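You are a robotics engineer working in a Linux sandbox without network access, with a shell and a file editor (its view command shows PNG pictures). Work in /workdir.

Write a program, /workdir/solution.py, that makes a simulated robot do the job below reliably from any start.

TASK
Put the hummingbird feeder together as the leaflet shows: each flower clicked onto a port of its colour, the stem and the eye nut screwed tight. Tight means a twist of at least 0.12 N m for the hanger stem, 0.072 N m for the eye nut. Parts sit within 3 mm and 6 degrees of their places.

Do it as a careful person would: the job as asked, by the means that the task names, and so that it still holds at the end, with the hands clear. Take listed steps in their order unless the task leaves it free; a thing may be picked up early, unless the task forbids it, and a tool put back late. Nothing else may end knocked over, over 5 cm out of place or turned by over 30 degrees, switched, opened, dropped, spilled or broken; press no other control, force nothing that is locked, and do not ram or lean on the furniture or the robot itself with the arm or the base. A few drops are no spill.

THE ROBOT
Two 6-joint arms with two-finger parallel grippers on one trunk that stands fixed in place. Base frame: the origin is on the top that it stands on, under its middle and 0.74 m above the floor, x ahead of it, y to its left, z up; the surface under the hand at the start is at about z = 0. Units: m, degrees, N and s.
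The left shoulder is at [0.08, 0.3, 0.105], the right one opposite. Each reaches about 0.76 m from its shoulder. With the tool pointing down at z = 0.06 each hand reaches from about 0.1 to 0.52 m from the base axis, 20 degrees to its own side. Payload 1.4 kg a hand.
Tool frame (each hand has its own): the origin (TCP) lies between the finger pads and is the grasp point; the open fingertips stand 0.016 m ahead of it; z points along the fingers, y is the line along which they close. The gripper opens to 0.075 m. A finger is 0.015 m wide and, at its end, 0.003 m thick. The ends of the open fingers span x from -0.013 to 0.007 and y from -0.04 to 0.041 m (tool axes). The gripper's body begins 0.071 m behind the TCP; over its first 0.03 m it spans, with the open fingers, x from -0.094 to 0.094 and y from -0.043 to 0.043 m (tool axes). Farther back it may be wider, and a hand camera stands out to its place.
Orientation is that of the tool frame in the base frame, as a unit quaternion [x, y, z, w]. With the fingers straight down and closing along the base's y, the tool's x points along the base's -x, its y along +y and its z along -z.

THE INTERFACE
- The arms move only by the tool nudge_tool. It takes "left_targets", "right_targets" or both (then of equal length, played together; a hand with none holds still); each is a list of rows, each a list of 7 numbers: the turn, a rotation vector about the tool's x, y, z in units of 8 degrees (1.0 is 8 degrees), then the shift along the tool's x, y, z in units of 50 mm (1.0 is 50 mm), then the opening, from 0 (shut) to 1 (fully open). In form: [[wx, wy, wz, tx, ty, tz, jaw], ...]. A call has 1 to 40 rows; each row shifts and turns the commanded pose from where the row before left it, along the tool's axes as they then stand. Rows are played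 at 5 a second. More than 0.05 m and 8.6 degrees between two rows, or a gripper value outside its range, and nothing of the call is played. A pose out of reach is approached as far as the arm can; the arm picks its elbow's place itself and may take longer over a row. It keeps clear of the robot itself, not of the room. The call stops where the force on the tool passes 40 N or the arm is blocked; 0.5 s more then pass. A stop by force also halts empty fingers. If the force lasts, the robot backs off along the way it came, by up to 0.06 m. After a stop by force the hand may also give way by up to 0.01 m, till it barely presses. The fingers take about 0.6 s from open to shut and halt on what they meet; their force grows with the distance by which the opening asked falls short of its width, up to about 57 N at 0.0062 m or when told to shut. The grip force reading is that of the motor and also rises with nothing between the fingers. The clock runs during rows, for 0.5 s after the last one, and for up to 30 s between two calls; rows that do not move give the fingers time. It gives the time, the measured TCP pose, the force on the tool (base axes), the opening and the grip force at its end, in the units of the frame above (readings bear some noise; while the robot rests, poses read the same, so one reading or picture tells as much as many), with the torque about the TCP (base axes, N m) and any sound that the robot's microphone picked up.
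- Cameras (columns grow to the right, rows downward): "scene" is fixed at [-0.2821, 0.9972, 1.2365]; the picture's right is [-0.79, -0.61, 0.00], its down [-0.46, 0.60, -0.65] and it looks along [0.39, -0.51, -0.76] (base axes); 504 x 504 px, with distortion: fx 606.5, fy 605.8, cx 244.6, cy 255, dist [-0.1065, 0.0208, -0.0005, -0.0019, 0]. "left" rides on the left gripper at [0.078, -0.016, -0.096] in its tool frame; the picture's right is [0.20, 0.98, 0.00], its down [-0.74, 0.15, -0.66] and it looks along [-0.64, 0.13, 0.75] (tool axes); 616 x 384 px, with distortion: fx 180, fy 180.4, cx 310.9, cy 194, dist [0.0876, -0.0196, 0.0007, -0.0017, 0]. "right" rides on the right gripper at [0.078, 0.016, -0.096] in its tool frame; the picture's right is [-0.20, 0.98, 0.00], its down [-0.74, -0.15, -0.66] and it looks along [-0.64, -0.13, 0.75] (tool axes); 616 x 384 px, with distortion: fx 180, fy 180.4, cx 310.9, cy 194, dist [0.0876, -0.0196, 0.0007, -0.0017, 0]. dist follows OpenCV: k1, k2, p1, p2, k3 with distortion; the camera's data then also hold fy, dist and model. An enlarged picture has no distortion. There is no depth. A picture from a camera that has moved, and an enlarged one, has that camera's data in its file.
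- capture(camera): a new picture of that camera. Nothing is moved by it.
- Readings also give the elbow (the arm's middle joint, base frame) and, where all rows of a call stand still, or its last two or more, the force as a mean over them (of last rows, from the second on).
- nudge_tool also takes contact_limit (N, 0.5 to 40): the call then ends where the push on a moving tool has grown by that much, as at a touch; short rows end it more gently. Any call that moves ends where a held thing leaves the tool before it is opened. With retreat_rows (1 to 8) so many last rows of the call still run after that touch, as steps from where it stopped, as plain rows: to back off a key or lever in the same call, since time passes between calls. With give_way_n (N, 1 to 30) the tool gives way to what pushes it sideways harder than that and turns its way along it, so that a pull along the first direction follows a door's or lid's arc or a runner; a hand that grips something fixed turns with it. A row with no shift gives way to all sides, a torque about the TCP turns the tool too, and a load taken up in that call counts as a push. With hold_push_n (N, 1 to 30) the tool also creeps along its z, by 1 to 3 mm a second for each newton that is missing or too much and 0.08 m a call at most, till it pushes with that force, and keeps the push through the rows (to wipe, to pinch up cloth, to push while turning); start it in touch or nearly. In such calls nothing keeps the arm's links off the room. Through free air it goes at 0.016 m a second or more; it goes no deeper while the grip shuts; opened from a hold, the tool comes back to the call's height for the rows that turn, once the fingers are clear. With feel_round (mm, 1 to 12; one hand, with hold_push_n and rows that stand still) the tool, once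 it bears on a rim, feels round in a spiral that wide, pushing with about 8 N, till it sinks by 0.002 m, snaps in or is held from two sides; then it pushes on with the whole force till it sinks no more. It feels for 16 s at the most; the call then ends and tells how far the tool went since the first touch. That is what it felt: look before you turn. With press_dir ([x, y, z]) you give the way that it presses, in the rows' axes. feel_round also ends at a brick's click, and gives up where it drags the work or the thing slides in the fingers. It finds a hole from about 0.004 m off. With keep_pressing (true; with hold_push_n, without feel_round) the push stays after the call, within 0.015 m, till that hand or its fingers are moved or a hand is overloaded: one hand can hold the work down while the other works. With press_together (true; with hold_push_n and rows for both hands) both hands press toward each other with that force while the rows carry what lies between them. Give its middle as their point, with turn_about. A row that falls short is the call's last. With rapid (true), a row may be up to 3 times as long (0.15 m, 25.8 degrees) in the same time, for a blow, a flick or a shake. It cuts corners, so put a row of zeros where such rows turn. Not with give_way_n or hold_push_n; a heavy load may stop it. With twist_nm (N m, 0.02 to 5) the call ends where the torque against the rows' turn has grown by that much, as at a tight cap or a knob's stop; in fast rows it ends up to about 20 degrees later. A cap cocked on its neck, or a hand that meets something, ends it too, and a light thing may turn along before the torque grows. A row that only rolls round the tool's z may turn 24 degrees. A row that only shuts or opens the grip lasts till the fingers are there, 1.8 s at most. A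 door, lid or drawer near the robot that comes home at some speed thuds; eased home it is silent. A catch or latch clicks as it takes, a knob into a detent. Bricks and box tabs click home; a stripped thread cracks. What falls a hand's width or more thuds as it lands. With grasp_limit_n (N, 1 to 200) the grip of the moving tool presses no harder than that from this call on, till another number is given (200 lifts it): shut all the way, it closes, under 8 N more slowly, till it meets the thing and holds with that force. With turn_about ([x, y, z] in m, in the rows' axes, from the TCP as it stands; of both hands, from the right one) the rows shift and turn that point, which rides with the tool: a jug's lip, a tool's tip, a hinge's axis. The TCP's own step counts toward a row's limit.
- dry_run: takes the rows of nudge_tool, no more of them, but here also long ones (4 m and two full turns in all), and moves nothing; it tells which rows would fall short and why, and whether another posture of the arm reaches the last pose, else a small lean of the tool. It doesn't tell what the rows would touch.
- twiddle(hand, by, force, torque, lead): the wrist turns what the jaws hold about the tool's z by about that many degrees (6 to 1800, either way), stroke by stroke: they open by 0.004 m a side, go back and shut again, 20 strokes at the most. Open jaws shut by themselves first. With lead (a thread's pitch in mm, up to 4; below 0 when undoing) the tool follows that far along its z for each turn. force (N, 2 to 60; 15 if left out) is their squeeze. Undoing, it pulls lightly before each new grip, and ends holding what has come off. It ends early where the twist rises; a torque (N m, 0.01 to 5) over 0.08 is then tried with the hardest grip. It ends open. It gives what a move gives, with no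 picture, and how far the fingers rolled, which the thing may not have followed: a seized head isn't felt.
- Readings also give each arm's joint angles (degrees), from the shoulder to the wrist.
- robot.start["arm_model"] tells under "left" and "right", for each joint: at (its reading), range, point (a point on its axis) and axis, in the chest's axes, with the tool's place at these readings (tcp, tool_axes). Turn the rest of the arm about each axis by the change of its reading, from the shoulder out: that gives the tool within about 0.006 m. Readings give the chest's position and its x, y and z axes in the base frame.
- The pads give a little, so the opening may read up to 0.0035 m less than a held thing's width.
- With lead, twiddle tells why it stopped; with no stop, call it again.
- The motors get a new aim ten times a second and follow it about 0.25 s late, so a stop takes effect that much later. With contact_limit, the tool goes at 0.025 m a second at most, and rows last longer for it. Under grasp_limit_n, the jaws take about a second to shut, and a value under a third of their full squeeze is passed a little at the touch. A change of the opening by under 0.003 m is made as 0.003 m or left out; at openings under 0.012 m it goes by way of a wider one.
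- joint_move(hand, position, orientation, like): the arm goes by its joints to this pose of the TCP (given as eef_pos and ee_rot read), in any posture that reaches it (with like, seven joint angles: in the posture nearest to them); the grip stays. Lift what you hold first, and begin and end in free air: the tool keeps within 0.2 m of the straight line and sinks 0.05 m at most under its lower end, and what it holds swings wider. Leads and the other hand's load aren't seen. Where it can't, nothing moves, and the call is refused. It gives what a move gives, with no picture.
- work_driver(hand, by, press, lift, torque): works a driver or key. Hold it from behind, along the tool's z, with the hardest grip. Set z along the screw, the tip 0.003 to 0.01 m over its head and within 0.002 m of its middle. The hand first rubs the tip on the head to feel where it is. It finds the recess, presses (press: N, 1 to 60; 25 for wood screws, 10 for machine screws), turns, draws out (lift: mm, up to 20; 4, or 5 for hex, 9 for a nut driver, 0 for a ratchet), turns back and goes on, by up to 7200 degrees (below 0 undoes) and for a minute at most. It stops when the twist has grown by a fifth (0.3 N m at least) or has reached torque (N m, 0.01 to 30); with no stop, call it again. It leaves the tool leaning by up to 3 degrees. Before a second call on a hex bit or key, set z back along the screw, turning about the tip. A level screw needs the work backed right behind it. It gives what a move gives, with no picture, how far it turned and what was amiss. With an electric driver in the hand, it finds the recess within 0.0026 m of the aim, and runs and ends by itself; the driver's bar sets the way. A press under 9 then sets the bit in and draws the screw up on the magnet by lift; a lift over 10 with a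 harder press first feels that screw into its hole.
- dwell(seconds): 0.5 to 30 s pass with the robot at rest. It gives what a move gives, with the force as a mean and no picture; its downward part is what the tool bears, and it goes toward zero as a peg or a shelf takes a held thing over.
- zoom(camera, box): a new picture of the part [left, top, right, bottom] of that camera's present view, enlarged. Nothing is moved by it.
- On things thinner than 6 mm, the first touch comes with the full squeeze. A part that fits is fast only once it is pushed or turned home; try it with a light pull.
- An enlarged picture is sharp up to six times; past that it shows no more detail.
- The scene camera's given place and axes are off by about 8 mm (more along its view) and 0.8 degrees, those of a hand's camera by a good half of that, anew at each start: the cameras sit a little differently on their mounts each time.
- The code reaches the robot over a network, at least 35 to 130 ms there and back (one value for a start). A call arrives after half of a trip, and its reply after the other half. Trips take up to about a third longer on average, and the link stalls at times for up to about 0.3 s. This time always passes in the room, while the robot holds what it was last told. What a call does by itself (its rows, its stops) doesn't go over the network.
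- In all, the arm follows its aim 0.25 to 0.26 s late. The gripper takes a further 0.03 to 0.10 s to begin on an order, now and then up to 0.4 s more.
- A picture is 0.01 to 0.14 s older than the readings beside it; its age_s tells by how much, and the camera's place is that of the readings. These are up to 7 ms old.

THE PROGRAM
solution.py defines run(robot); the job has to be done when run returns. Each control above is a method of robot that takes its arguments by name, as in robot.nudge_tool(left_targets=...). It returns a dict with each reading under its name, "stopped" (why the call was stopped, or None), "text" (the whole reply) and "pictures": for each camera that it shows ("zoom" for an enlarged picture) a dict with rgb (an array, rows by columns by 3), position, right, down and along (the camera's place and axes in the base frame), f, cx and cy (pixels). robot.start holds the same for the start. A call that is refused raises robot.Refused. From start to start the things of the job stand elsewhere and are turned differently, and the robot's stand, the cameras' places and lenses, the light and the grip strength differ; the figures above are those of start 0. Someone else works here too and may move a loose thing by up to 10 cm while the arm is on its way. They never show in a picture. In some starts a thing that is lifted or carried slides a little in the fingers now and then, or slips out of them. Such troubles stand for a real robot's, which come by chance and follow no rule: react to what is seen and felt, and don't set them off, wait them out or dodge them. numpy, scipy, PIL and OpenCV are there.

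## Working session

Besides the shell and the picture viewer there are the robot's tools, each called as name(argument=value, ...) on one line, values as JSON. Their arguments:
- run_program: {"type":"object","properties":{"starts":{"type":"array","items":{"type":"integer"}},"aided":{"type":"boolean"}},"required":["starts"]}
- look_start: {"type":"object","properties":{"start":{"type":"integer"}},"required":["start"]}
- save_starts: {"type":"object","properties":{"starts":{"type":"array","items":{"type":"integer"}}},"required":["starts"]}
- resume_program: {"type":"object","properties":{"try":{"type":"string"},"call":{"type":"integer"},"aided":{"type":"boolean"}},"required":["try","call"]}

Start 0 reads:
time_s: 0.0
left_eef_pos: [0.3974, 0.2943, 0.1146]
left_ee_rot: [-0.001, 1.0, -0.006, -0.007]
left_contact_force: [-0.6, 0.8, -0.9]
left_torque: [0.0, -0.02, 0.0]
left_width: 0.075
left_grasp_force: 0.0
left_joint angles: [0.5, 25.3, 0.0, 76.1, 79.4, 89.2, 0.7]
left_elbow: [0.1931, 0.2991, 0.3442]
right_eef_pos: [0.3976, -0.2949, 0.1222]
right_ee_rot: [0.004, 1.0, 0.006, -0.01]
right_contact_force: [0.8, -0.2, 0.0]
right_torque: [0.0, 0.02, 0.0]
right_width: 0.075
right_grasp_force: 0.0
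right_joint angles: [0.4, 25.8, 0.0, 73.7, 81.7, 89.3, 0.8]
right_elbow: [0.1951, -0.2991, 0.3429]
chest position: [-0.0, 0.0001, 0.105]
chest axes: [[1.0, 0.0, 0.0], [0.0, 1.0, 0.0], [0.0, 0.0, 1.0]]
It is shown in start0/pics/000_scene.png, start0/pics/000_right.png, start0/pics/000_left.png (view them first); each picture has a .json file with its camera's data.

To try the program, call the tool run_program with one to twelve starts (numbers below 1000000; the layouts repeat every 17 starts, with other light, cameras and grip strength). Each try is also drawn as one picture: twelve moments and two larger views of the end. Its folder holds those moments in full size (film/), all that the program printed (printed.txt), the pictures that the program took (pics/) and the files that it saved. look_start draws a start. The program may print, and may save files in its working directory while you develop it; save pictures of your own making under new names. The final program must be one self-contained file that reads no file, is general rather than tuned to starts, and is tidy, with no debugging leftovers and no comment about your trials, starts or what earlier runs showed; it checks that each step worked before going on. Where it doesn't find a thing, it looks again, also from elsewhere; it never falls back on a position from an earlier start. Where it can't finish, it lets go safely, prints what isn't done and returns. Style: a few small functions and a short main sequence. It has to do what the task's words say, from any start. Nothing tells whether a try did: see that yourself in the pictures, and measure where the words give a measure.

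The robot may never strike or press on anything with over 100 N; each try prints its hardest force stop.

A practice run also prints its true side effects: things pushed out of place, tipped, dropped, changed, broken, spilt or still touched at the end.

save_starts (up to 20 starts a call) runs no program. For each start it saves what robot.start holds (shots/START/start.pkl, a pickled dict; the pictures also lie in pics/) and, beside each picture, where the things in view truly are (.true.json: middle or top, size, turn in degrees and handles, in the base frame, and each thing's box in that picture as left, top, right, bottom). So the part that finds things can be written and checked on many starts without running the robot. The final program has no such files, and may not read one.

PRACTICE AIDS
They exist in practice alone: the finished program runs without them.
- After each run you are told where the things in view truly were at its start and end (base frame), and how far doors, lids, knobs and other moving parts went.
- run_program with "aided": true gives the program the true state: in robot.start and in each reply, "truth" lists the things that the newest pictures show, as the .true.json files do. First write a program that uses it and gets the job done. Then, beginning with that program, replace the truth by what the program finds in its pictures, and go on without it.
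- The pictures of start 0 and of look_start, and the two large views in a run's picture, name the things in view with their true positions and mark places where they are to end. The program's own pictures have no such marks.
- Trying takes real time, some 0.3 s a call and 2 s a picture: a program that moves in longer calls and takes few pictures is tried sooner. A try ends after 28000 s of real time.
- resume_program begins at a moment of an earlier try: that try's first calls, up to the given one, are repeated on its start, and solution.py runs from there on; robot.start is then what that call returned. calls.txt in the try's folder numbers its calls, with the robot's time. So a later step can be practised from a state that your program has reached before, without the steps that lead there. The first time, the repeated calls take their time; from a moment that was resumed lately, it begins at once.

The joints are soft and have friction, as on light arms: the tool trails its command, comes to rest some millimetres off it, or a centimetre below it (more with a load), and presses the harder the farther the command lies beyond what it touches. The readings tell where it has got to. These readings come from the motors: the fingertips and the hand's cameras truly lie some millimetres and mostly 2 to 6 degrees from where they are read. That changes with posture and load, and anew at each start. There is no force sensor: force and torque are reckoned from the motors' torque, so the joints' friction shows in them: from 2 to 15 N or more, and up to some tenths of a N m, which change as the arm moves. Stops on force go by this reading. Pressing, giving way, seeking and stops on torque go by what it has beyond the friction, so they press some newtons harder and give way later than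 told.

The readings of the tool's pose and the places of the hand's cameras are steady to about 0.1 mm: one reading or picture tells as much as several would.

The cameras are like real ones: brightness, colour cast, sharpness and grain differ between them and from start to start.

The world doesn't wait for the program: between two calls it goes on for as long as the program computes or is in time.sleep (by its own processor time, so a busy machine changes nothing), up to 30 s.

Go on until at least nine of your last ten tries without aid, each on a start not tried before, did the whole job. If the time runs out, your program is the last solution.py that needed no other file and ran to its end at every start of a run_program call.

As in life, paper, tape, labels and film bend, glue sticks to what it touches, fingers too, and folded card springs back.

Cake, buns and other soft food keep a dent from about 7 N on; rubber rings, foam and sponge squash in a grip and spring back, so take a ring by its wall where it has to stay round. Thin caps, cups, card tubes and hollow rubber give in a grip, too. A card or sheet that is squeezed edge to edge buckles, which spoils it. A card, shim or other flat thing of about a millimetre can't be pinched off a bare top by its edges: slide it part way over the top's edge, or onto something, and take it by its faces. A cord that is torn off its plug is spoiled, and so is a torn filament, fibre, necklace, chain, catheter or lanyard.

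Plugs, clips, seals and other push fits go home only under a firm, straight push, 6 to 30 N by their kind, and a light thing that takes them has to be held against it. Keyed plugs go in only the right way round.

```bash
cd /workdir; ls -laR . | head -50; cat start0/pics/*.json; nproc; free -g; python3 -c "import cv2, scipy, numpy; print(cv2.__version__, scipy.__version__, numpy.__version__)"
```

```text
.:
total 16
drwxr-xr-x  4 agent agent 4096 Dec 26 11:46 .
drwxr-xr-x 22 root  root  4096 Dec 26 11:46 ..
drwxr-xr-x  2 agent agent 4096 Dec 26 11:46 pics
drwxr-xr-x  3 agent agent 4096 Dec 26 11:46 start0

./pics:
total 8
drwxr-xr-x 2 agent agent 4096 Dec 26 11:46 .
drwxr-xr-x 4 agent agent 4096 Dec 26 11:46 ..

./start0:
total 12
drwxr-xr-x 3 agent agent 4096 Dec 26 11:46 .
drwxr-xr-x 4 agent agent 4096 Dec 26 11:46 ..
drwxr-xr-x 2 agent agent 4096 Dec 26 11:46 pics

./start0/pics:
total 1128
drwxr-xr-x 2 agent agent   4096 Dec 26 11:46 .
drwxr-xr-x 3 agent agent   4096 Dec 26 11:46 ..
-rw-r--r-- 1 agent agent    277 Jan  1  1970 000_left.json
-rw-r--r-- 1 agent agent 350007 Jan  1  1970 000_left.png
-rw-r--r-- 1 agent agent    278 Jan  1  1970 000_right.json
-rw-r--r-- 1 agent agent 353247 Jan  1  1970 000_right.png
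-rw-r--r-- 1 agent agent    280 Jan  1  1970 000_scene.json
-rw-r--r-- 1 agent agent 425527 Jan  1  1970 000_scene.png
{"position": [0.3203, 0.2788, 0.2127], "right": [-0.205, 0.9787, -0.0086], "down": [0.7475, 0.1623, 0.6441], "along": [0.6318, 0.1256, -0.7649], "f": 180.0, "cx": 310.9, "cy": 194.0, "fy": 180.4, "dist": [0.0876, -0.0196, 0.0007, -0.0017, 0], "model": "radial", "age_s": 0.024}{"position": [0.3204, -0.2797, 0.2203], "right": [0.2098, 0.9777, 0.0083], "down": [0.7511, -0.1666, 0.6388], "along": [0.626, -0.1278, -0.7693], "f": 180.0, "cx": 310.9, "cy": 194.0, "fy": 180.4, "dist": [0.0876, -0.0196, 0.0007, -0.0017, 0], "model": "radial", "age_s": 0.024}{"position": [-0.2821, 0.9972, 1.2365], "right": [-0.7934, -0.6087, 0.0], "down": [-0.4636, 0.6042, -0.6481], "along": [0.3945, -0.5142, -0.7616], "f": 606.5, "cx": 244.6, "cy": 255.0, "fy": 605.8, "dist": [-0.1065, 0.0208, -0.0005, -0.0019, 0], "model": "radial", "age_s": 0.115}2
               total        used        free      shared  buff/cache   available
Mem:               3           0           3           0           0           3
Swap:              0           0           0
4.12.0 1.16.1 2.3.5
```

View /workdir/start0/pics/000_scene.png

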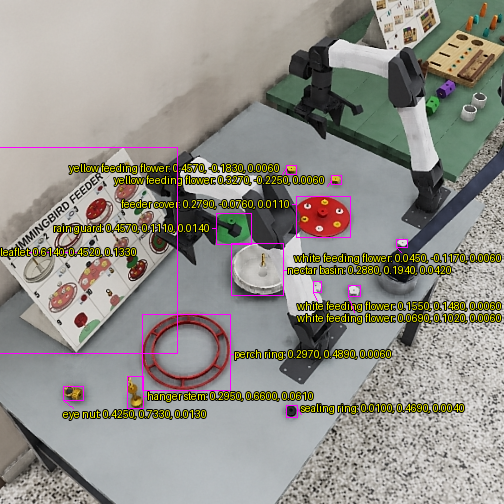

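View /workdir/start0/pics/000_right.png

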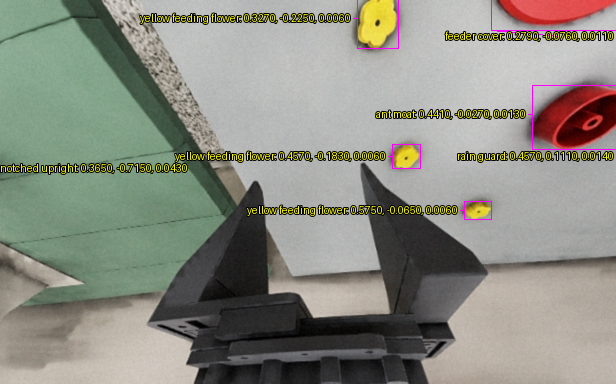

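View /workdir/start0/pics/000_left.png

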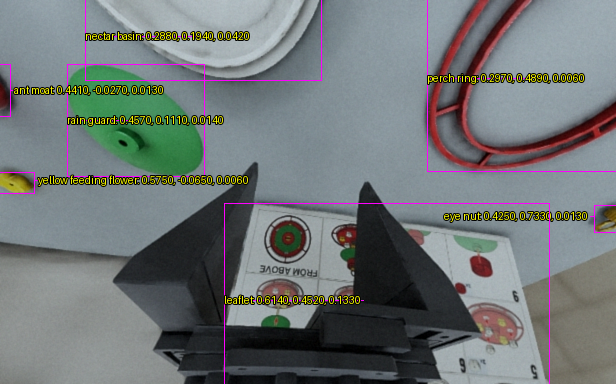

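save_starts(starts=[0,1,2,3,4,5,6,7,8,9,10,11,12,13,14,15,16])

```text
shots/0: start.pkl, pics/000_scene.true.json, pics/000_right.true.json, pics/000_left.true.json
shots/1: start.pkl, pics/000_scene.true.json, pics/000_right.true.json, pics/000_left.true.json
shots/2: start.pkl, pics/000_scene.true.json, pics/000_right.true.json, pics/000_left.true.json
shots/3: start.pkl, pics/000_scene.true.json, pics/000_right.true.json, pics/000_left.true.json
shots/4: start.pkl, pics/000_scene.true.json, pics/000_right.true.json, pics/000_left.true.json
shots/5: start.pkl, pics/000_scene.true.json, pics/000_right.true.json, pics/000_left.true.json
shots/6: start.pkl, pics/000_scene.true.json, pics/000_right.true.json, pics/000_left.true.json
shots/7: start.pkl, pics/000_scene.true.json, pics/000_right.true.json, pics/000_left.true.json
shots/8: start.pkl, pics/000_scene.true.json, pics/000_right.true.json, pics/000_left.true.json
shots/9: start.pkl, pics/000_scene.true.json, pics/000_right.true.json, pics/000_left.true.json
shots/10: start.pkl, pics/000_scene.true.json, pics/000_right.true.json, pics/000_left.true.json
shots/11: start.pkl, pics/000_scene.true.json, pics/000_right.true.json, pics/000_left.true.json
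shots/12: start.pkl, pics/000_scene.true.json, pics/000_right.true.json, pics/000_left.true.json
shots/13: start.pkl, pics/000_scene.true.json, pics/000_right.true.json, pics/000_left.true.json
shots/14: start.pkl, pics/000_scene.true.json, pics/000_right.true.json, pics/000_left.true.json
shots/15: start.pkl, pics/000_scene.true.json, pics/000_right.true.json, pics/000_left.true.json
shots/16: start.pkl, pics/000_scene.true.json, pics/000_right.true.json, pics/000_left.true.json
```

```bash
cd /workdir; ls -R shots | head -30; cat shots/0/pics/*scene*.true.json; python3 -c "
import pickle
d=pickle.load(open('shots/0/start.pkl','rb'))
for k,v in d.items():
    if k!='pictures': print(k,':',v)
print({k:{kk:(vv if kk!='rgb' else vv.shape) for kk,vv in v.items()} for k,v in d['pictures'].items()})
"
```

```text
shots:
0
1
10
11
12
13
14
15
16
2
3
4
5
6
7
8
9

shots/0:
pics
start.pkl

shots/0/pics:
000_left.json
000_left.png
000_left.true.json
000_right.json
000_right.png
000_right.true.json
{"time_s": 0.0, "things": [{"name": "nectar basin", "centre": [0.288, 0.194, 0.042], "size": [0.166, 0.166, 0.084], "yaw": -93.0, "tilt": 0, "foot_top_z": [0.0, 0.084], "box": [231, 243, 283, 295]}, {"name": "perch ring", "centre": [0.297, 0.489, 0.006], "size": [0.208, 0.208, 0.011], "yaw": -83.0, "tilt": 0, "foot_top_z": [0.0, 0.011], "box": [142, 314, 230, 390]}, {"name": "feeder cover", "centre": [0.279, -0.076, 0.011], "size": [0.158, 0.158, 0.022], "yaw": -96.0, "tilt": 0, "foot_top_z": [0.0, 0.022], "box": [296, 196, 350, 237]}, {"name": "sealing ring", "centre": [0.01, 0.469, 0.004], "size": [0.024, 0.023, 0.008], "yaw": -52.0, "tilt": 0, "foot_top_z": [0.0, 0.008], "box": [286, 405, 297, 417]}, {"name": "rain guard", "centre": [0.457, 0.111, 0.014], "size": [0.12, 0.12, 0.028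], "yaw": -86.0, "tilt": 0, "foot_top_z": [0.0, 0.028], "box": [216, 213, 251, 244]}, {"name": "ant moat", "centre": [0.441, -0.027, 0.013], "size": [0.056, 0.056, 0.026], "yaw": -74.0, "tilt": 0, "foot_top_z": [0.0, 0.026]}, {"name": "yellow feeding flower", "centre": [0.575, -0.065, 0.006], "size": [0.028, 0.027, 0.011], "yaw": 72.0, "tilt": 0, "foot_top_z": [0.0, 0.011]}, {"name": "white feeding flower", "centre": [0.045, -0.117, 0.006], "size": [0.028, 0.027, 0.011], "yaw": -17.0, "tilt": 0, "foot_top_z": [0.0, 0.011], "box": [396, 239, 407, 247]}, {"name": "yellow feeding flower", "centre": [0.327, -0.225, 0.006], "size": [0.028, 0.027, 0.011], "yaw": -50.0, "tilt": 0, "foot_top_z": [0.0, 0.011], "box": [331, 175, 341, 184]}, {"name": "white feeding flower", "centre": [0.155, 0.148, 0.006], "size": [0.028, 0.027, 0.011], "yaw": -115.0, "tilt": 0, "foot_top_z": [0.0, 0.011], "box": [313, 281, 321, 292]}, {"name": "yellow feeding flower", "centre": [0.457, -0.183, 0.006], "size": [0.028, 0.027, 0.011], "yaw": 39.0, "tilt": 0, "foot_top_z": [0.0, 0.011], "box": [286, 165, 296, 174]}, {"name": "white feeding flower", "centre": [0.069, 0.102, 0.006], "size": [0.028, 0.027, 0.011], "yaw": -110.0, "tilt": 0, "foot_top_z": [0.0, 0.011], "box": [348, 285, 360, 296]}, {"name": "hanger stem", "centre": [0.295, 0.66, 0.061], "size": [0.026, 0.026, 0.121], "yaw": -90.0, "tilt": 0, "foot_top_z": [0.0, 0.121], "box": [127, 376, 143, 408]}, {"name": "eye nut", "centre": [0.425, 0.733, 0.013], "size": [0.028, 0.026, 0.041], "yaw": 108.0, "tilt": 90, "foot_top_z": [0.0, 0.026], "box": [63, 386, 83, 400]}, {"name": "leaflet", "centre": [0.614, 0.452, 0.133], "size": [0.42, 0.193, 0.265], "yaw": -85.0, "tilt": 0, "foot_top_z": [0.0, 0.265], "box": [-2, 147, 177, 353]}, {"name": "notched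 upright", "centre": [0.365, -0.715, 0.043], "size": [0.014, 0.044, 0.085], "yaw": -82.0, "tilt": 0, "foot_top_z": [0.0, 0.085]}]}stopped : None
text : time_s: 0.0
left_eef_pos: [0.3974, 0.2943, 0.1146]
left_ee_rot: [-0.001, 1.0, -0.006, -0.007]
left_contact_force: [-0.6, 0.8, -0.9]
left_torque: [0.0, -0.02, 0.0]
left_width: 0.075
left_grasp_force: 0.0
left_joint angles: [0.5, 25.3, 0.0, 76.1, 79.4, 89.2, 0.7]
left_elbow: [0.1931, 0.2991, 0.3442]
right_eef_pos: [0.3976, -0.2949, 0.1222]
right_ee_rot: [0.004, 1.0, 0.006, -0.01]
right_contact_force: [0.8, -0.2, 0.0]
right_torque: [0.0, 0.02, 0.0]
right_width: 0.075
right_grasp_force: 0.0
right_joint angles: [0.4, 25.8, 0.0, 73.7, 81.7, 89.3, 0.8]
right_elbow: [0.1951, -0.2991, 0.3429]
chest position: [-0.0, 0.0001, 0.105]
chest axes: [[1.0, 0.0, 0.0], [0.0, 1.0, 0.0], [0.0, 0.0, 1.0]]
time_s : 0.0
left_eef_pos : [0.3974, 0.2943, 0.1146]
left_ee_rot : [-0.001, 1.0, -0.006, -0.007]
left_contact_force : [-0.6, 0.8, -0.9]
left_torque : [0.0, -0.02, 0.0]
left_width : 0.075
left_grasp_force : 0.0
left_joint angles : [0.5, 25.3, 0.0, 76.1, 79.4, 89.2, 0.7]
left_elbow : [0.1931, 0.2991, 0.3442]
right_eef_pos : [0.3976, -0.2949, 0.1222]
right_ee_rot : [0.004, 1.0, 0.006, -0.01]
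right_contact_force : [0.8, -0.2, 0.0]
right_torque : [0.0, 0.02, 0.0]
right_width : 0.075
right_grasp_force : 0.0
right_joint angles : [0.4, 25.8, 0.0, 73.7, 81.7, 89.3, 0.8]
right_elbow : [0.1951, -0.2991, 0.3429]
chest position : [-0.0, 0.0001, 0.105]
chest axes : [[1.0, 0.0, 0.0], [0.0, 1.0, 0.0], [0.0, 0.0, 1.0]]
arm_model : {'left': {'at': [0.53, 25.26, 0.0, 76.11, 79.4, 89.24, 0.67], 'range': [[-148.0, 173.0], [-88.0, 118.0], [0.0, 0.0], [2.0, 175.0], [-88.0, 88.0], [2.0, 178.0], [-118.0, 118.0]], 'point': [[0.06, 0.3, -0.0409], [0.08, 0.2998, 0.0], [0.08, 0.2998, 0.0], [0.1926, 0.2987, 0.2388], [0.4447, 0.2964, 0.2493], [0.4831, 0.2961, 0.1748], [0.4432, 0.296, 0.14]], 'axis': [[0.0, 0.0, -1.0], [0.0092, 1.0, 0.0], [0.0, 0.0, 0.0], [0.0092, 1.0, 0.0], [0.0092, 1.0, 0.0], [0.9999, -0.0092, -0.0135], [0.0137, 0.0131, 0.9998]], 'slides': [False, False, False, False, False, False, False], 'tcp': [0.3974, 0.2942, 0.0096], 'tool_axes': [[-0.9999, -0.0024, 0.0137], [-0.0025, 0.9999, -0.013], [-0.0137, -0.0131, -0.9998]]}, 'right': {'at': [0.45, 25.82, 0.0, 73.65, 81.71, 89.33, 0.81], 'range': [[-148.0, 173.0], [-88.0, 118.0], [0.0, 0.0], [2.0, 175.0], [-88.0, 88.0], [2.0, 178.0], [-118.0, 118.0]], 'point': [[0.06, -0.3, -0.0409], [0.08, -0.2998, 0.0], [0.08, -0.2998, 0.0], [0.195, -0.2989, 0.2377], [0.4465, -0.297, 0.2565], [0.4845, -0.2967, 0.1817], [0.4443, -0.2966, 0.1472]], 'axis': [[0.0, 0.0, 1.0], [-0.0078, 1.0, 0.0], [0.0, 0.0, 0.0], [-0.0078, 1.0, 0.0], [-0.0078, 1.0, 0.0], [-0.9998, -0.0078, 0.0207], [-0.0208, 0.0116, -0.9997]], 'slides': [False, False, False, False, False, False, False], 'tcp': [0.3976, -0.2948, 0.0172], 'tool_axes': [[-0.9998, 0.0063, 0.0208], [0.0065, 0.9999, 0.0114], [-0.0208, 0.0116, -0.9997]]}}
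{'scene': {'position': array([-0.2821,  0.9972,  1.2365]), 'right': array([-0.7934, -0.6087,  0.    ]), 'down': array([-0.4636,  0.6042, -0.6481]), 'along': array([ 0.3945, -0.5142, -0.7616]), 'f': 606.5, 'cx': 244.6, 'cy': 255.0, 'fy': 605.8, 'dist': array([-0.1065,  0.0208, -0.0005, -0.0019,  0.    ]), 'model': 'radial', 'age_s': 0.115, 'rgb': (504, 504, 3)}, 'right': {'position': array([ 0.3204, -0.2797,  0.2203]), 'right': array([0.2098, 0.9777, 0.0083]), 'down': array([ 0.7511, -0.1666,  0.6388]), 'along': array([ 0.626 , -0.1278, -0.7693]), 'f': 180.0, 'cx': 310.9, 'cy': 194.0, 'fy': 180.4, 'dist': array([ 0.0876, -0.0196,  0.0007, -0.0017,  0.    ]), 'model': 'radial', 'age_s': 0.024, 'rgb': (384, 616, 3)}, 'left': {'position': array([0.3203, 0.2788, 0.2127]), 'right': array([-0.205 ,  0.9787, -0.0086]), 'down': array([0.7475, 0.1623, 0.6441]), 'along': array([ 0.6318,  0.1256, -0.7649]), 'f': 180.0, 'cx': 310.9, 'cy': 194.0, 'fy': 180.4, 'dist': array([ 0.0876, -0.0196,  0.0007, -0.0017,  0.    ]), 'model': 'radial', 'age_s': 0.024, 'rgb': (384, 616, 3)}}
```

```bash
cd /workdir; cat > solution.py <<'EOF'
import numpy as np, pickle
from PIL import Image
def run(robot):
    boxes = {'leaf':[0,140,215,355],'l1':[0,215,110,325],'l2':[70,145,180,255],'l3':[30,245,140,355],'l4':[85,205,195,315],
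      'basin':[215,225,299,309],'ring':[135,300,235,400],'cover':[282,175,366,259],'stem':[60,350,150,440],'seal':[250,370,334,454]}
    for k,b in boxes.items():
        r = robot.zoom(camera='scene', box=b)
        print(k, {kk:(vv if kk!='rgb' else vv.shape) for kk,vv in r['pictures']['zoom'].items()}, r['time_s'] if 'time_s' in r else None)
        print(r['text'])
    r = robot.zoom(camera='left', box=[220,190,550,384])
    print({kk:(vv if kk!='rgb' else vv.shape) for kk,vv in r['pictures']['zoom'].items()})
    r = robot.capture(camera='left')
    print(r['text'])
    print([x for x in dir(robot)])
EOF
python3 - <<'EOF'
from PIL import Image
import numpy as np
ims=[Image.open(f'/workdir/shots/{i}/pics/000_scene.png').convert('RGB') for i in range(17)]
for k in range(2):
    W=Image.new('RGB',(504*3,504*3))
    for j,im in enumerate(ims[k*9:k*9+9]):
        W.paste(im,(504*(j%3),504*(j//3)))
    W.save(f'/tmp/sheet{k}.png')
EOF
```

```text
(no output)
```

run_program(starts=[0])

```text
start 0: the program ran to its end; ended at 1 s after 12 calls; force stops 0; side effects: none; picture: runs/002_start0/film.png
truly, at the start (base frame, m): nectar basin middle [0.288, 0.194, 0.042], turned -93.0 degrees; perch ring middle [0.297, 0.489, 0.006], turned -83.0 degrees; feeder cover middle [0.279, -0.076, 0.011], turned -96.0 degrees; sealing ring middle [0.01, 0.469, 0.004], turned -52.0 degrees; rain guard middle [0.457, 0.111, 0.014], turned -86.0 degrees; ant moat middle [0.441, -0.027, 0.013], turned -74.0 degrees; yellow feeding flower middle [0.575, -0.065, 0.006], turned 72.0 degrees; white feeding flower middle [0.045, -0.117, 0.006], turned -17.0 degrees; yellow feeding flower middle [0.327, -0.225, 0.006], turned -50.0 degrees; white feeding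 flower middle [0.155, 0.148, 0.006], turned -115.0 degrees; yellow feeding flower middle [0.457, -0.183, 0.006], turned 39.0 degrees; white feeding flower middle [0.069, 0.102, 0.006], turned -110.0 degrees; hanger stem middle [0.295, 0.66, 0.061], turned -90.0 degrees; eye nut middle [0.425, 0.733, 0.013], turned 108.0 degrees; leaflet middle [0.614, 0.452, 0.133], turned -85.0 degrees; notched upright middle [0.365, -0.715, 0.043], turned -82.0 degrees
truly, at the end (base frame, m): nectar basin middle [0.288, 0.194, 0.042], turned -93.0 degrees; perch ring middle [0.297, 0.489, 0.006], turned -83.0 degrees; feeder cover middle [0.279, -0.076, 0.011], turned -96.0 degrees; sealing ring middle [0.01, 0.469, 0.004], turned -52.0 degrees; rain guard middle [0.457, 0.111, 0.014], turned -86.0 degrees; ant moat middle [0.441, -0.027, 0.013], turned -74.0 degrees; yellow feeding flower middle [0.575, -0.065, 0.006], turned 72.0 degrees; white feeding flower middle [0.045, -0.117, 0.006], turned -17.0 degrees; yellow feeding flower middle [0.327, -0.225, 0.006], turned -50.0 degrees; white feeding flower middle [0.155, 0.148, 0.006], turned -115.0 degrees; yellow feeding flower middle [0.457, -0.183, 0.006], turned 39.0 degrees; white feeding flower middle [0.069, 0.102, 0.006], turned -110.0 degrees; hanger stem middle [0.295, 0.66, 0.061], turned -90.0 degrees; eye nut middle [0.425, 0.733, 0.013], turned 108.0 degrees; leaflet middle [0.614, 0.452, 0.133], turned -85.0 degrees; notched upright middle [0.365, -0.715, 0.043], turned -82.0 degrees
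0.4636,  0.6042, -0.6481]), 'along': array([ 0.3945, -0.5142, -0.7616]), 'f': 2752.7, 'cx': 729.2, 'cy': 228.9, 'age_s': 0.076, 'rgb': (504, 504, 3)} None
4.54 times; it has an f, cx and cy of its own
basin {'position': array([-0.2821,  0.9972,  1.2365]), 'right': array([-0.7934, -0.6087,  0.    ]), 'down': array([-0.4636,  0.6042, -0.6481]), 'along': array([ 0.3945, -0.5142, -0.7616]), 'f': 3625.1, 'cx': 177.2, 'cy': 179.8, 'age_s': 0.12, 'rgb': (504, 504, 3)} None
5.98 times; it has an f, cx and cy of its own
ring {'position': array([-0.2821,  0.9972,  1.2365]), 'right': array([-0.7934, -0.6087,  0.    ]), 'down': array([-0.4636,  0.6042, -0.6481]), 'along': array([ 0.3945, -0.5142, -0.7616]), 'f': 3013.2, 'cx': 550.3, 'cy': -224.0, 'age_s': 0.107, 'rgb': (504, 504, 3)} None
4.97 times; it has an f, cx and cy of its own
cover {'position': array([-0.2821,  0.9972,  1.2365]), 'right': array([-0.7934, -0.6087,  0.    ]), 'down': array([-0.4636,  0.6042, -0.6481]), 'along': array([ 0.3945, -0.5142, -0.7616]), 'f': 3602.9, 'cx': -222.6, 'cy': 479.3, 'age_s': 0.094, 'rgb': (504, 504, 3)} None
5.94 times; it has an f, cx and cy of its own
stem {'position': array([-0.2821,  0.9972,  1.2365]), 'right': array([-0.7934, -0.6087,  0.    ]), 'down': array([-0.4636,  0.6042, -0.6481]), 'along': array([ 0.3945, -0.5142, -0.7616]), 'f': 3275.7, 'cx': 1015.9, 'cy': -516.2, 'age_s': 0.09, 'rgb': (504, 504, 3)} None
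5.40 times; it has an f, cx and cy of its own
seal {'position': array([-0.2821,  0.9972,  1.2365]), 'right': array([-0.7934, -0.6087,  0.    ]), 'down': array([-0.4636,  0.6042, -0.6481]), 'along': array([ 0.3945, -0.5142, -0.7616]), 'f': 3527.4, 'cx': -28.3, 'cy': -672.6, 'age_s': 0.077, 'rgb': (504, 504, 3)} None
5.82 times; it has an f, cx and cy of its own
{'position': array([0.3203, 0.2786, 0.2127]), 'right': array([-0.2043,  0.9789, -0.009 ]), 'down': array([0.7476, 0.162 , 0.6441]), 'along': array([ 0.6319,  0.1249, -0.7649]), 'f': 357.6, 'cx': 176.6, 'cy': 21.0, 'age_s': 0.04, 'rgb': (385, 616, 3)}
taken
['Refused', '__class__', '__delattr__', '__dict__', '__dir__', '__doc__', '__eq__', '__firstlineno__', '__format__', '__ge__', '__getattr__', '__getattribute__', '__getstate__', '__gt__', '__hash__', '__init__', '__init_subclass__', '__le__', '__lt__', '__module__', '__ne__', '__new__', '__reduce__', '__reduce_ex__', '__repr__', '__setattr__', '__sizeof__', '__static_attributes__', '__str__', '__subclasshook__', '__weakref__', '_answer', '_n', 'start']
```

View /tmp/sheet0.png

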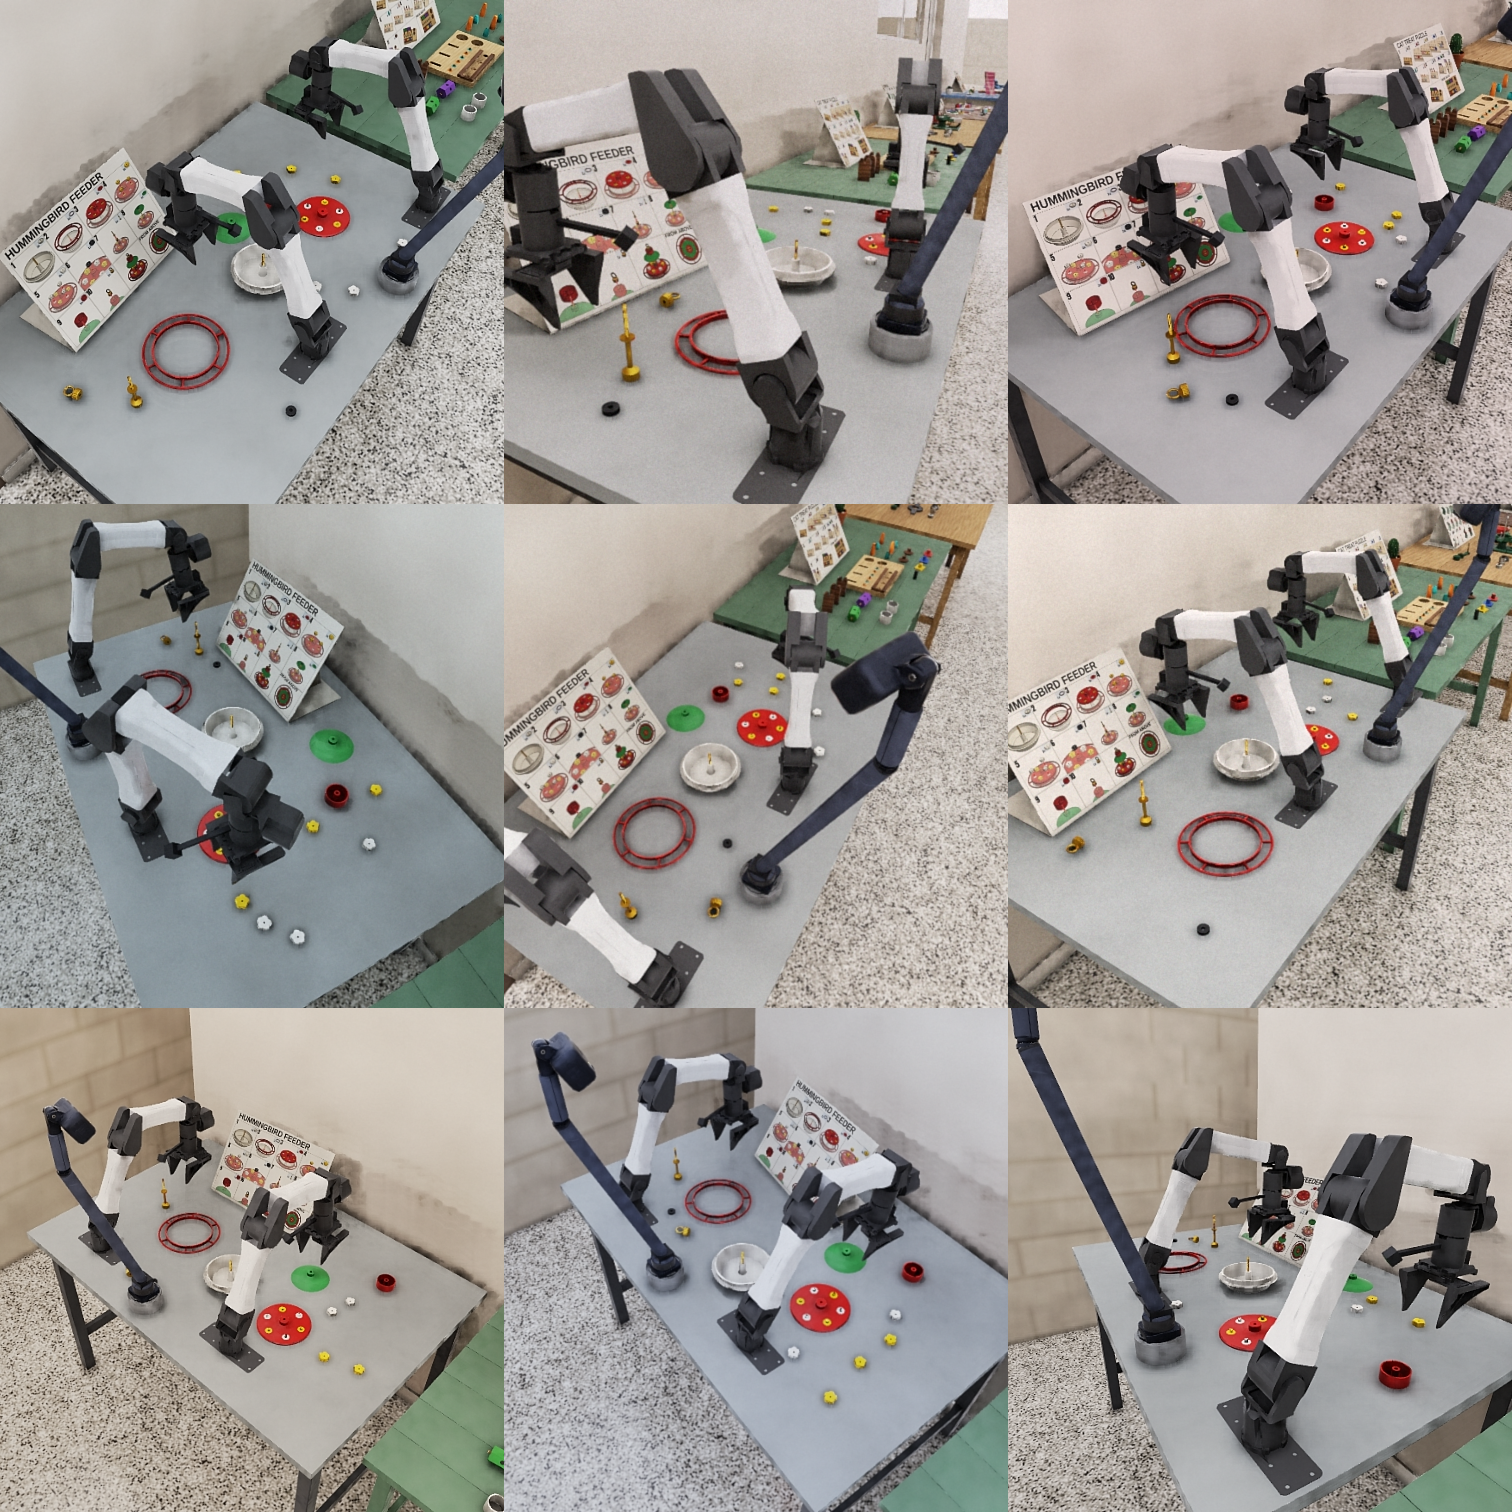

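```bash
cd /workdir; ls -R runs/002_start0; python3 - <<'EOF'
from PIL import Image
import glob
fs=sorted(glob.glob('/workdir/runs/002_start0/pics/*zoom*.png'))
print(fs)
W=Image.new('RGB',(504*3,504*2))
for j,f in enumerate(fs[:6]):
    W.paste(Image.open(f).convert('RGB'),(504*(j%3),504*(j//3)))
W.save('/tmp/a.png')
W=Image.new('RGB',(504*2,504*2))
for j,f in enumerate(fs[6:10]):
    W.paste(Image.open(f).convert('RGB'),(504*(j%2),504*(j//2)))
W.save('/tmp/b.png')
EOF
```

```text
runs/002_start0:
calls.txt
film
film.png
pics
printed.txt
solution.py

runs/002_start0/film:
00_0s.png
01_0s.png
02_0s.png
03_0s.png
04_0s.png
05_0s.png
06_1s.png
07_1s.png
08_1s.png
09_1s.png
10_1s.png
11_1s.png

runs/002_start0/pics:
000_left.json
000_left.png
000_right.json
000_right.png
000_scene.json
000_scene.png
001_zoom.json
001_zoom.png
002_zoom.json
002_zoom.png
003_zoom.json
003_zoom.png
004_zoom.json
004_zoom.png
005_zoom.json
005_zoom.png
006_zoom.json
006_zoom.png
007_zoom.json
007_zoom.png
008_zoom.json
008_zoom.png
009_zoom.json
009_zoom.png
010_zoom.json
010_zoom.png
011_zoom.json
011_zoom.png
012_left.json
012_left.png
['/workdir/runs/002_start0/pics/001_zoom.png', '/workdir/runs/002_start0/pics/002_zoom.png', '/workdir/runs/002_start0/pics/003_zoom.png', '/workdir/runs/002_start0/pics/004_zoom.png', '/workdir/runs/002_start0/pics/005_zoom.png', '/workdir/runs/002_start0/pics/006_zoom.png', '/workdir/runs/002_start0/pics/007_zoom.png', '/workdir/runs/002_start0/pics/008_zoom.png', '/workdir/runs/002_start0/pics/009_zoom.png', '/workdir/runs/002_start0/pics/010_zoom.png', '/workdir/runs/002_start0/pics/011_zoom.png']
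```

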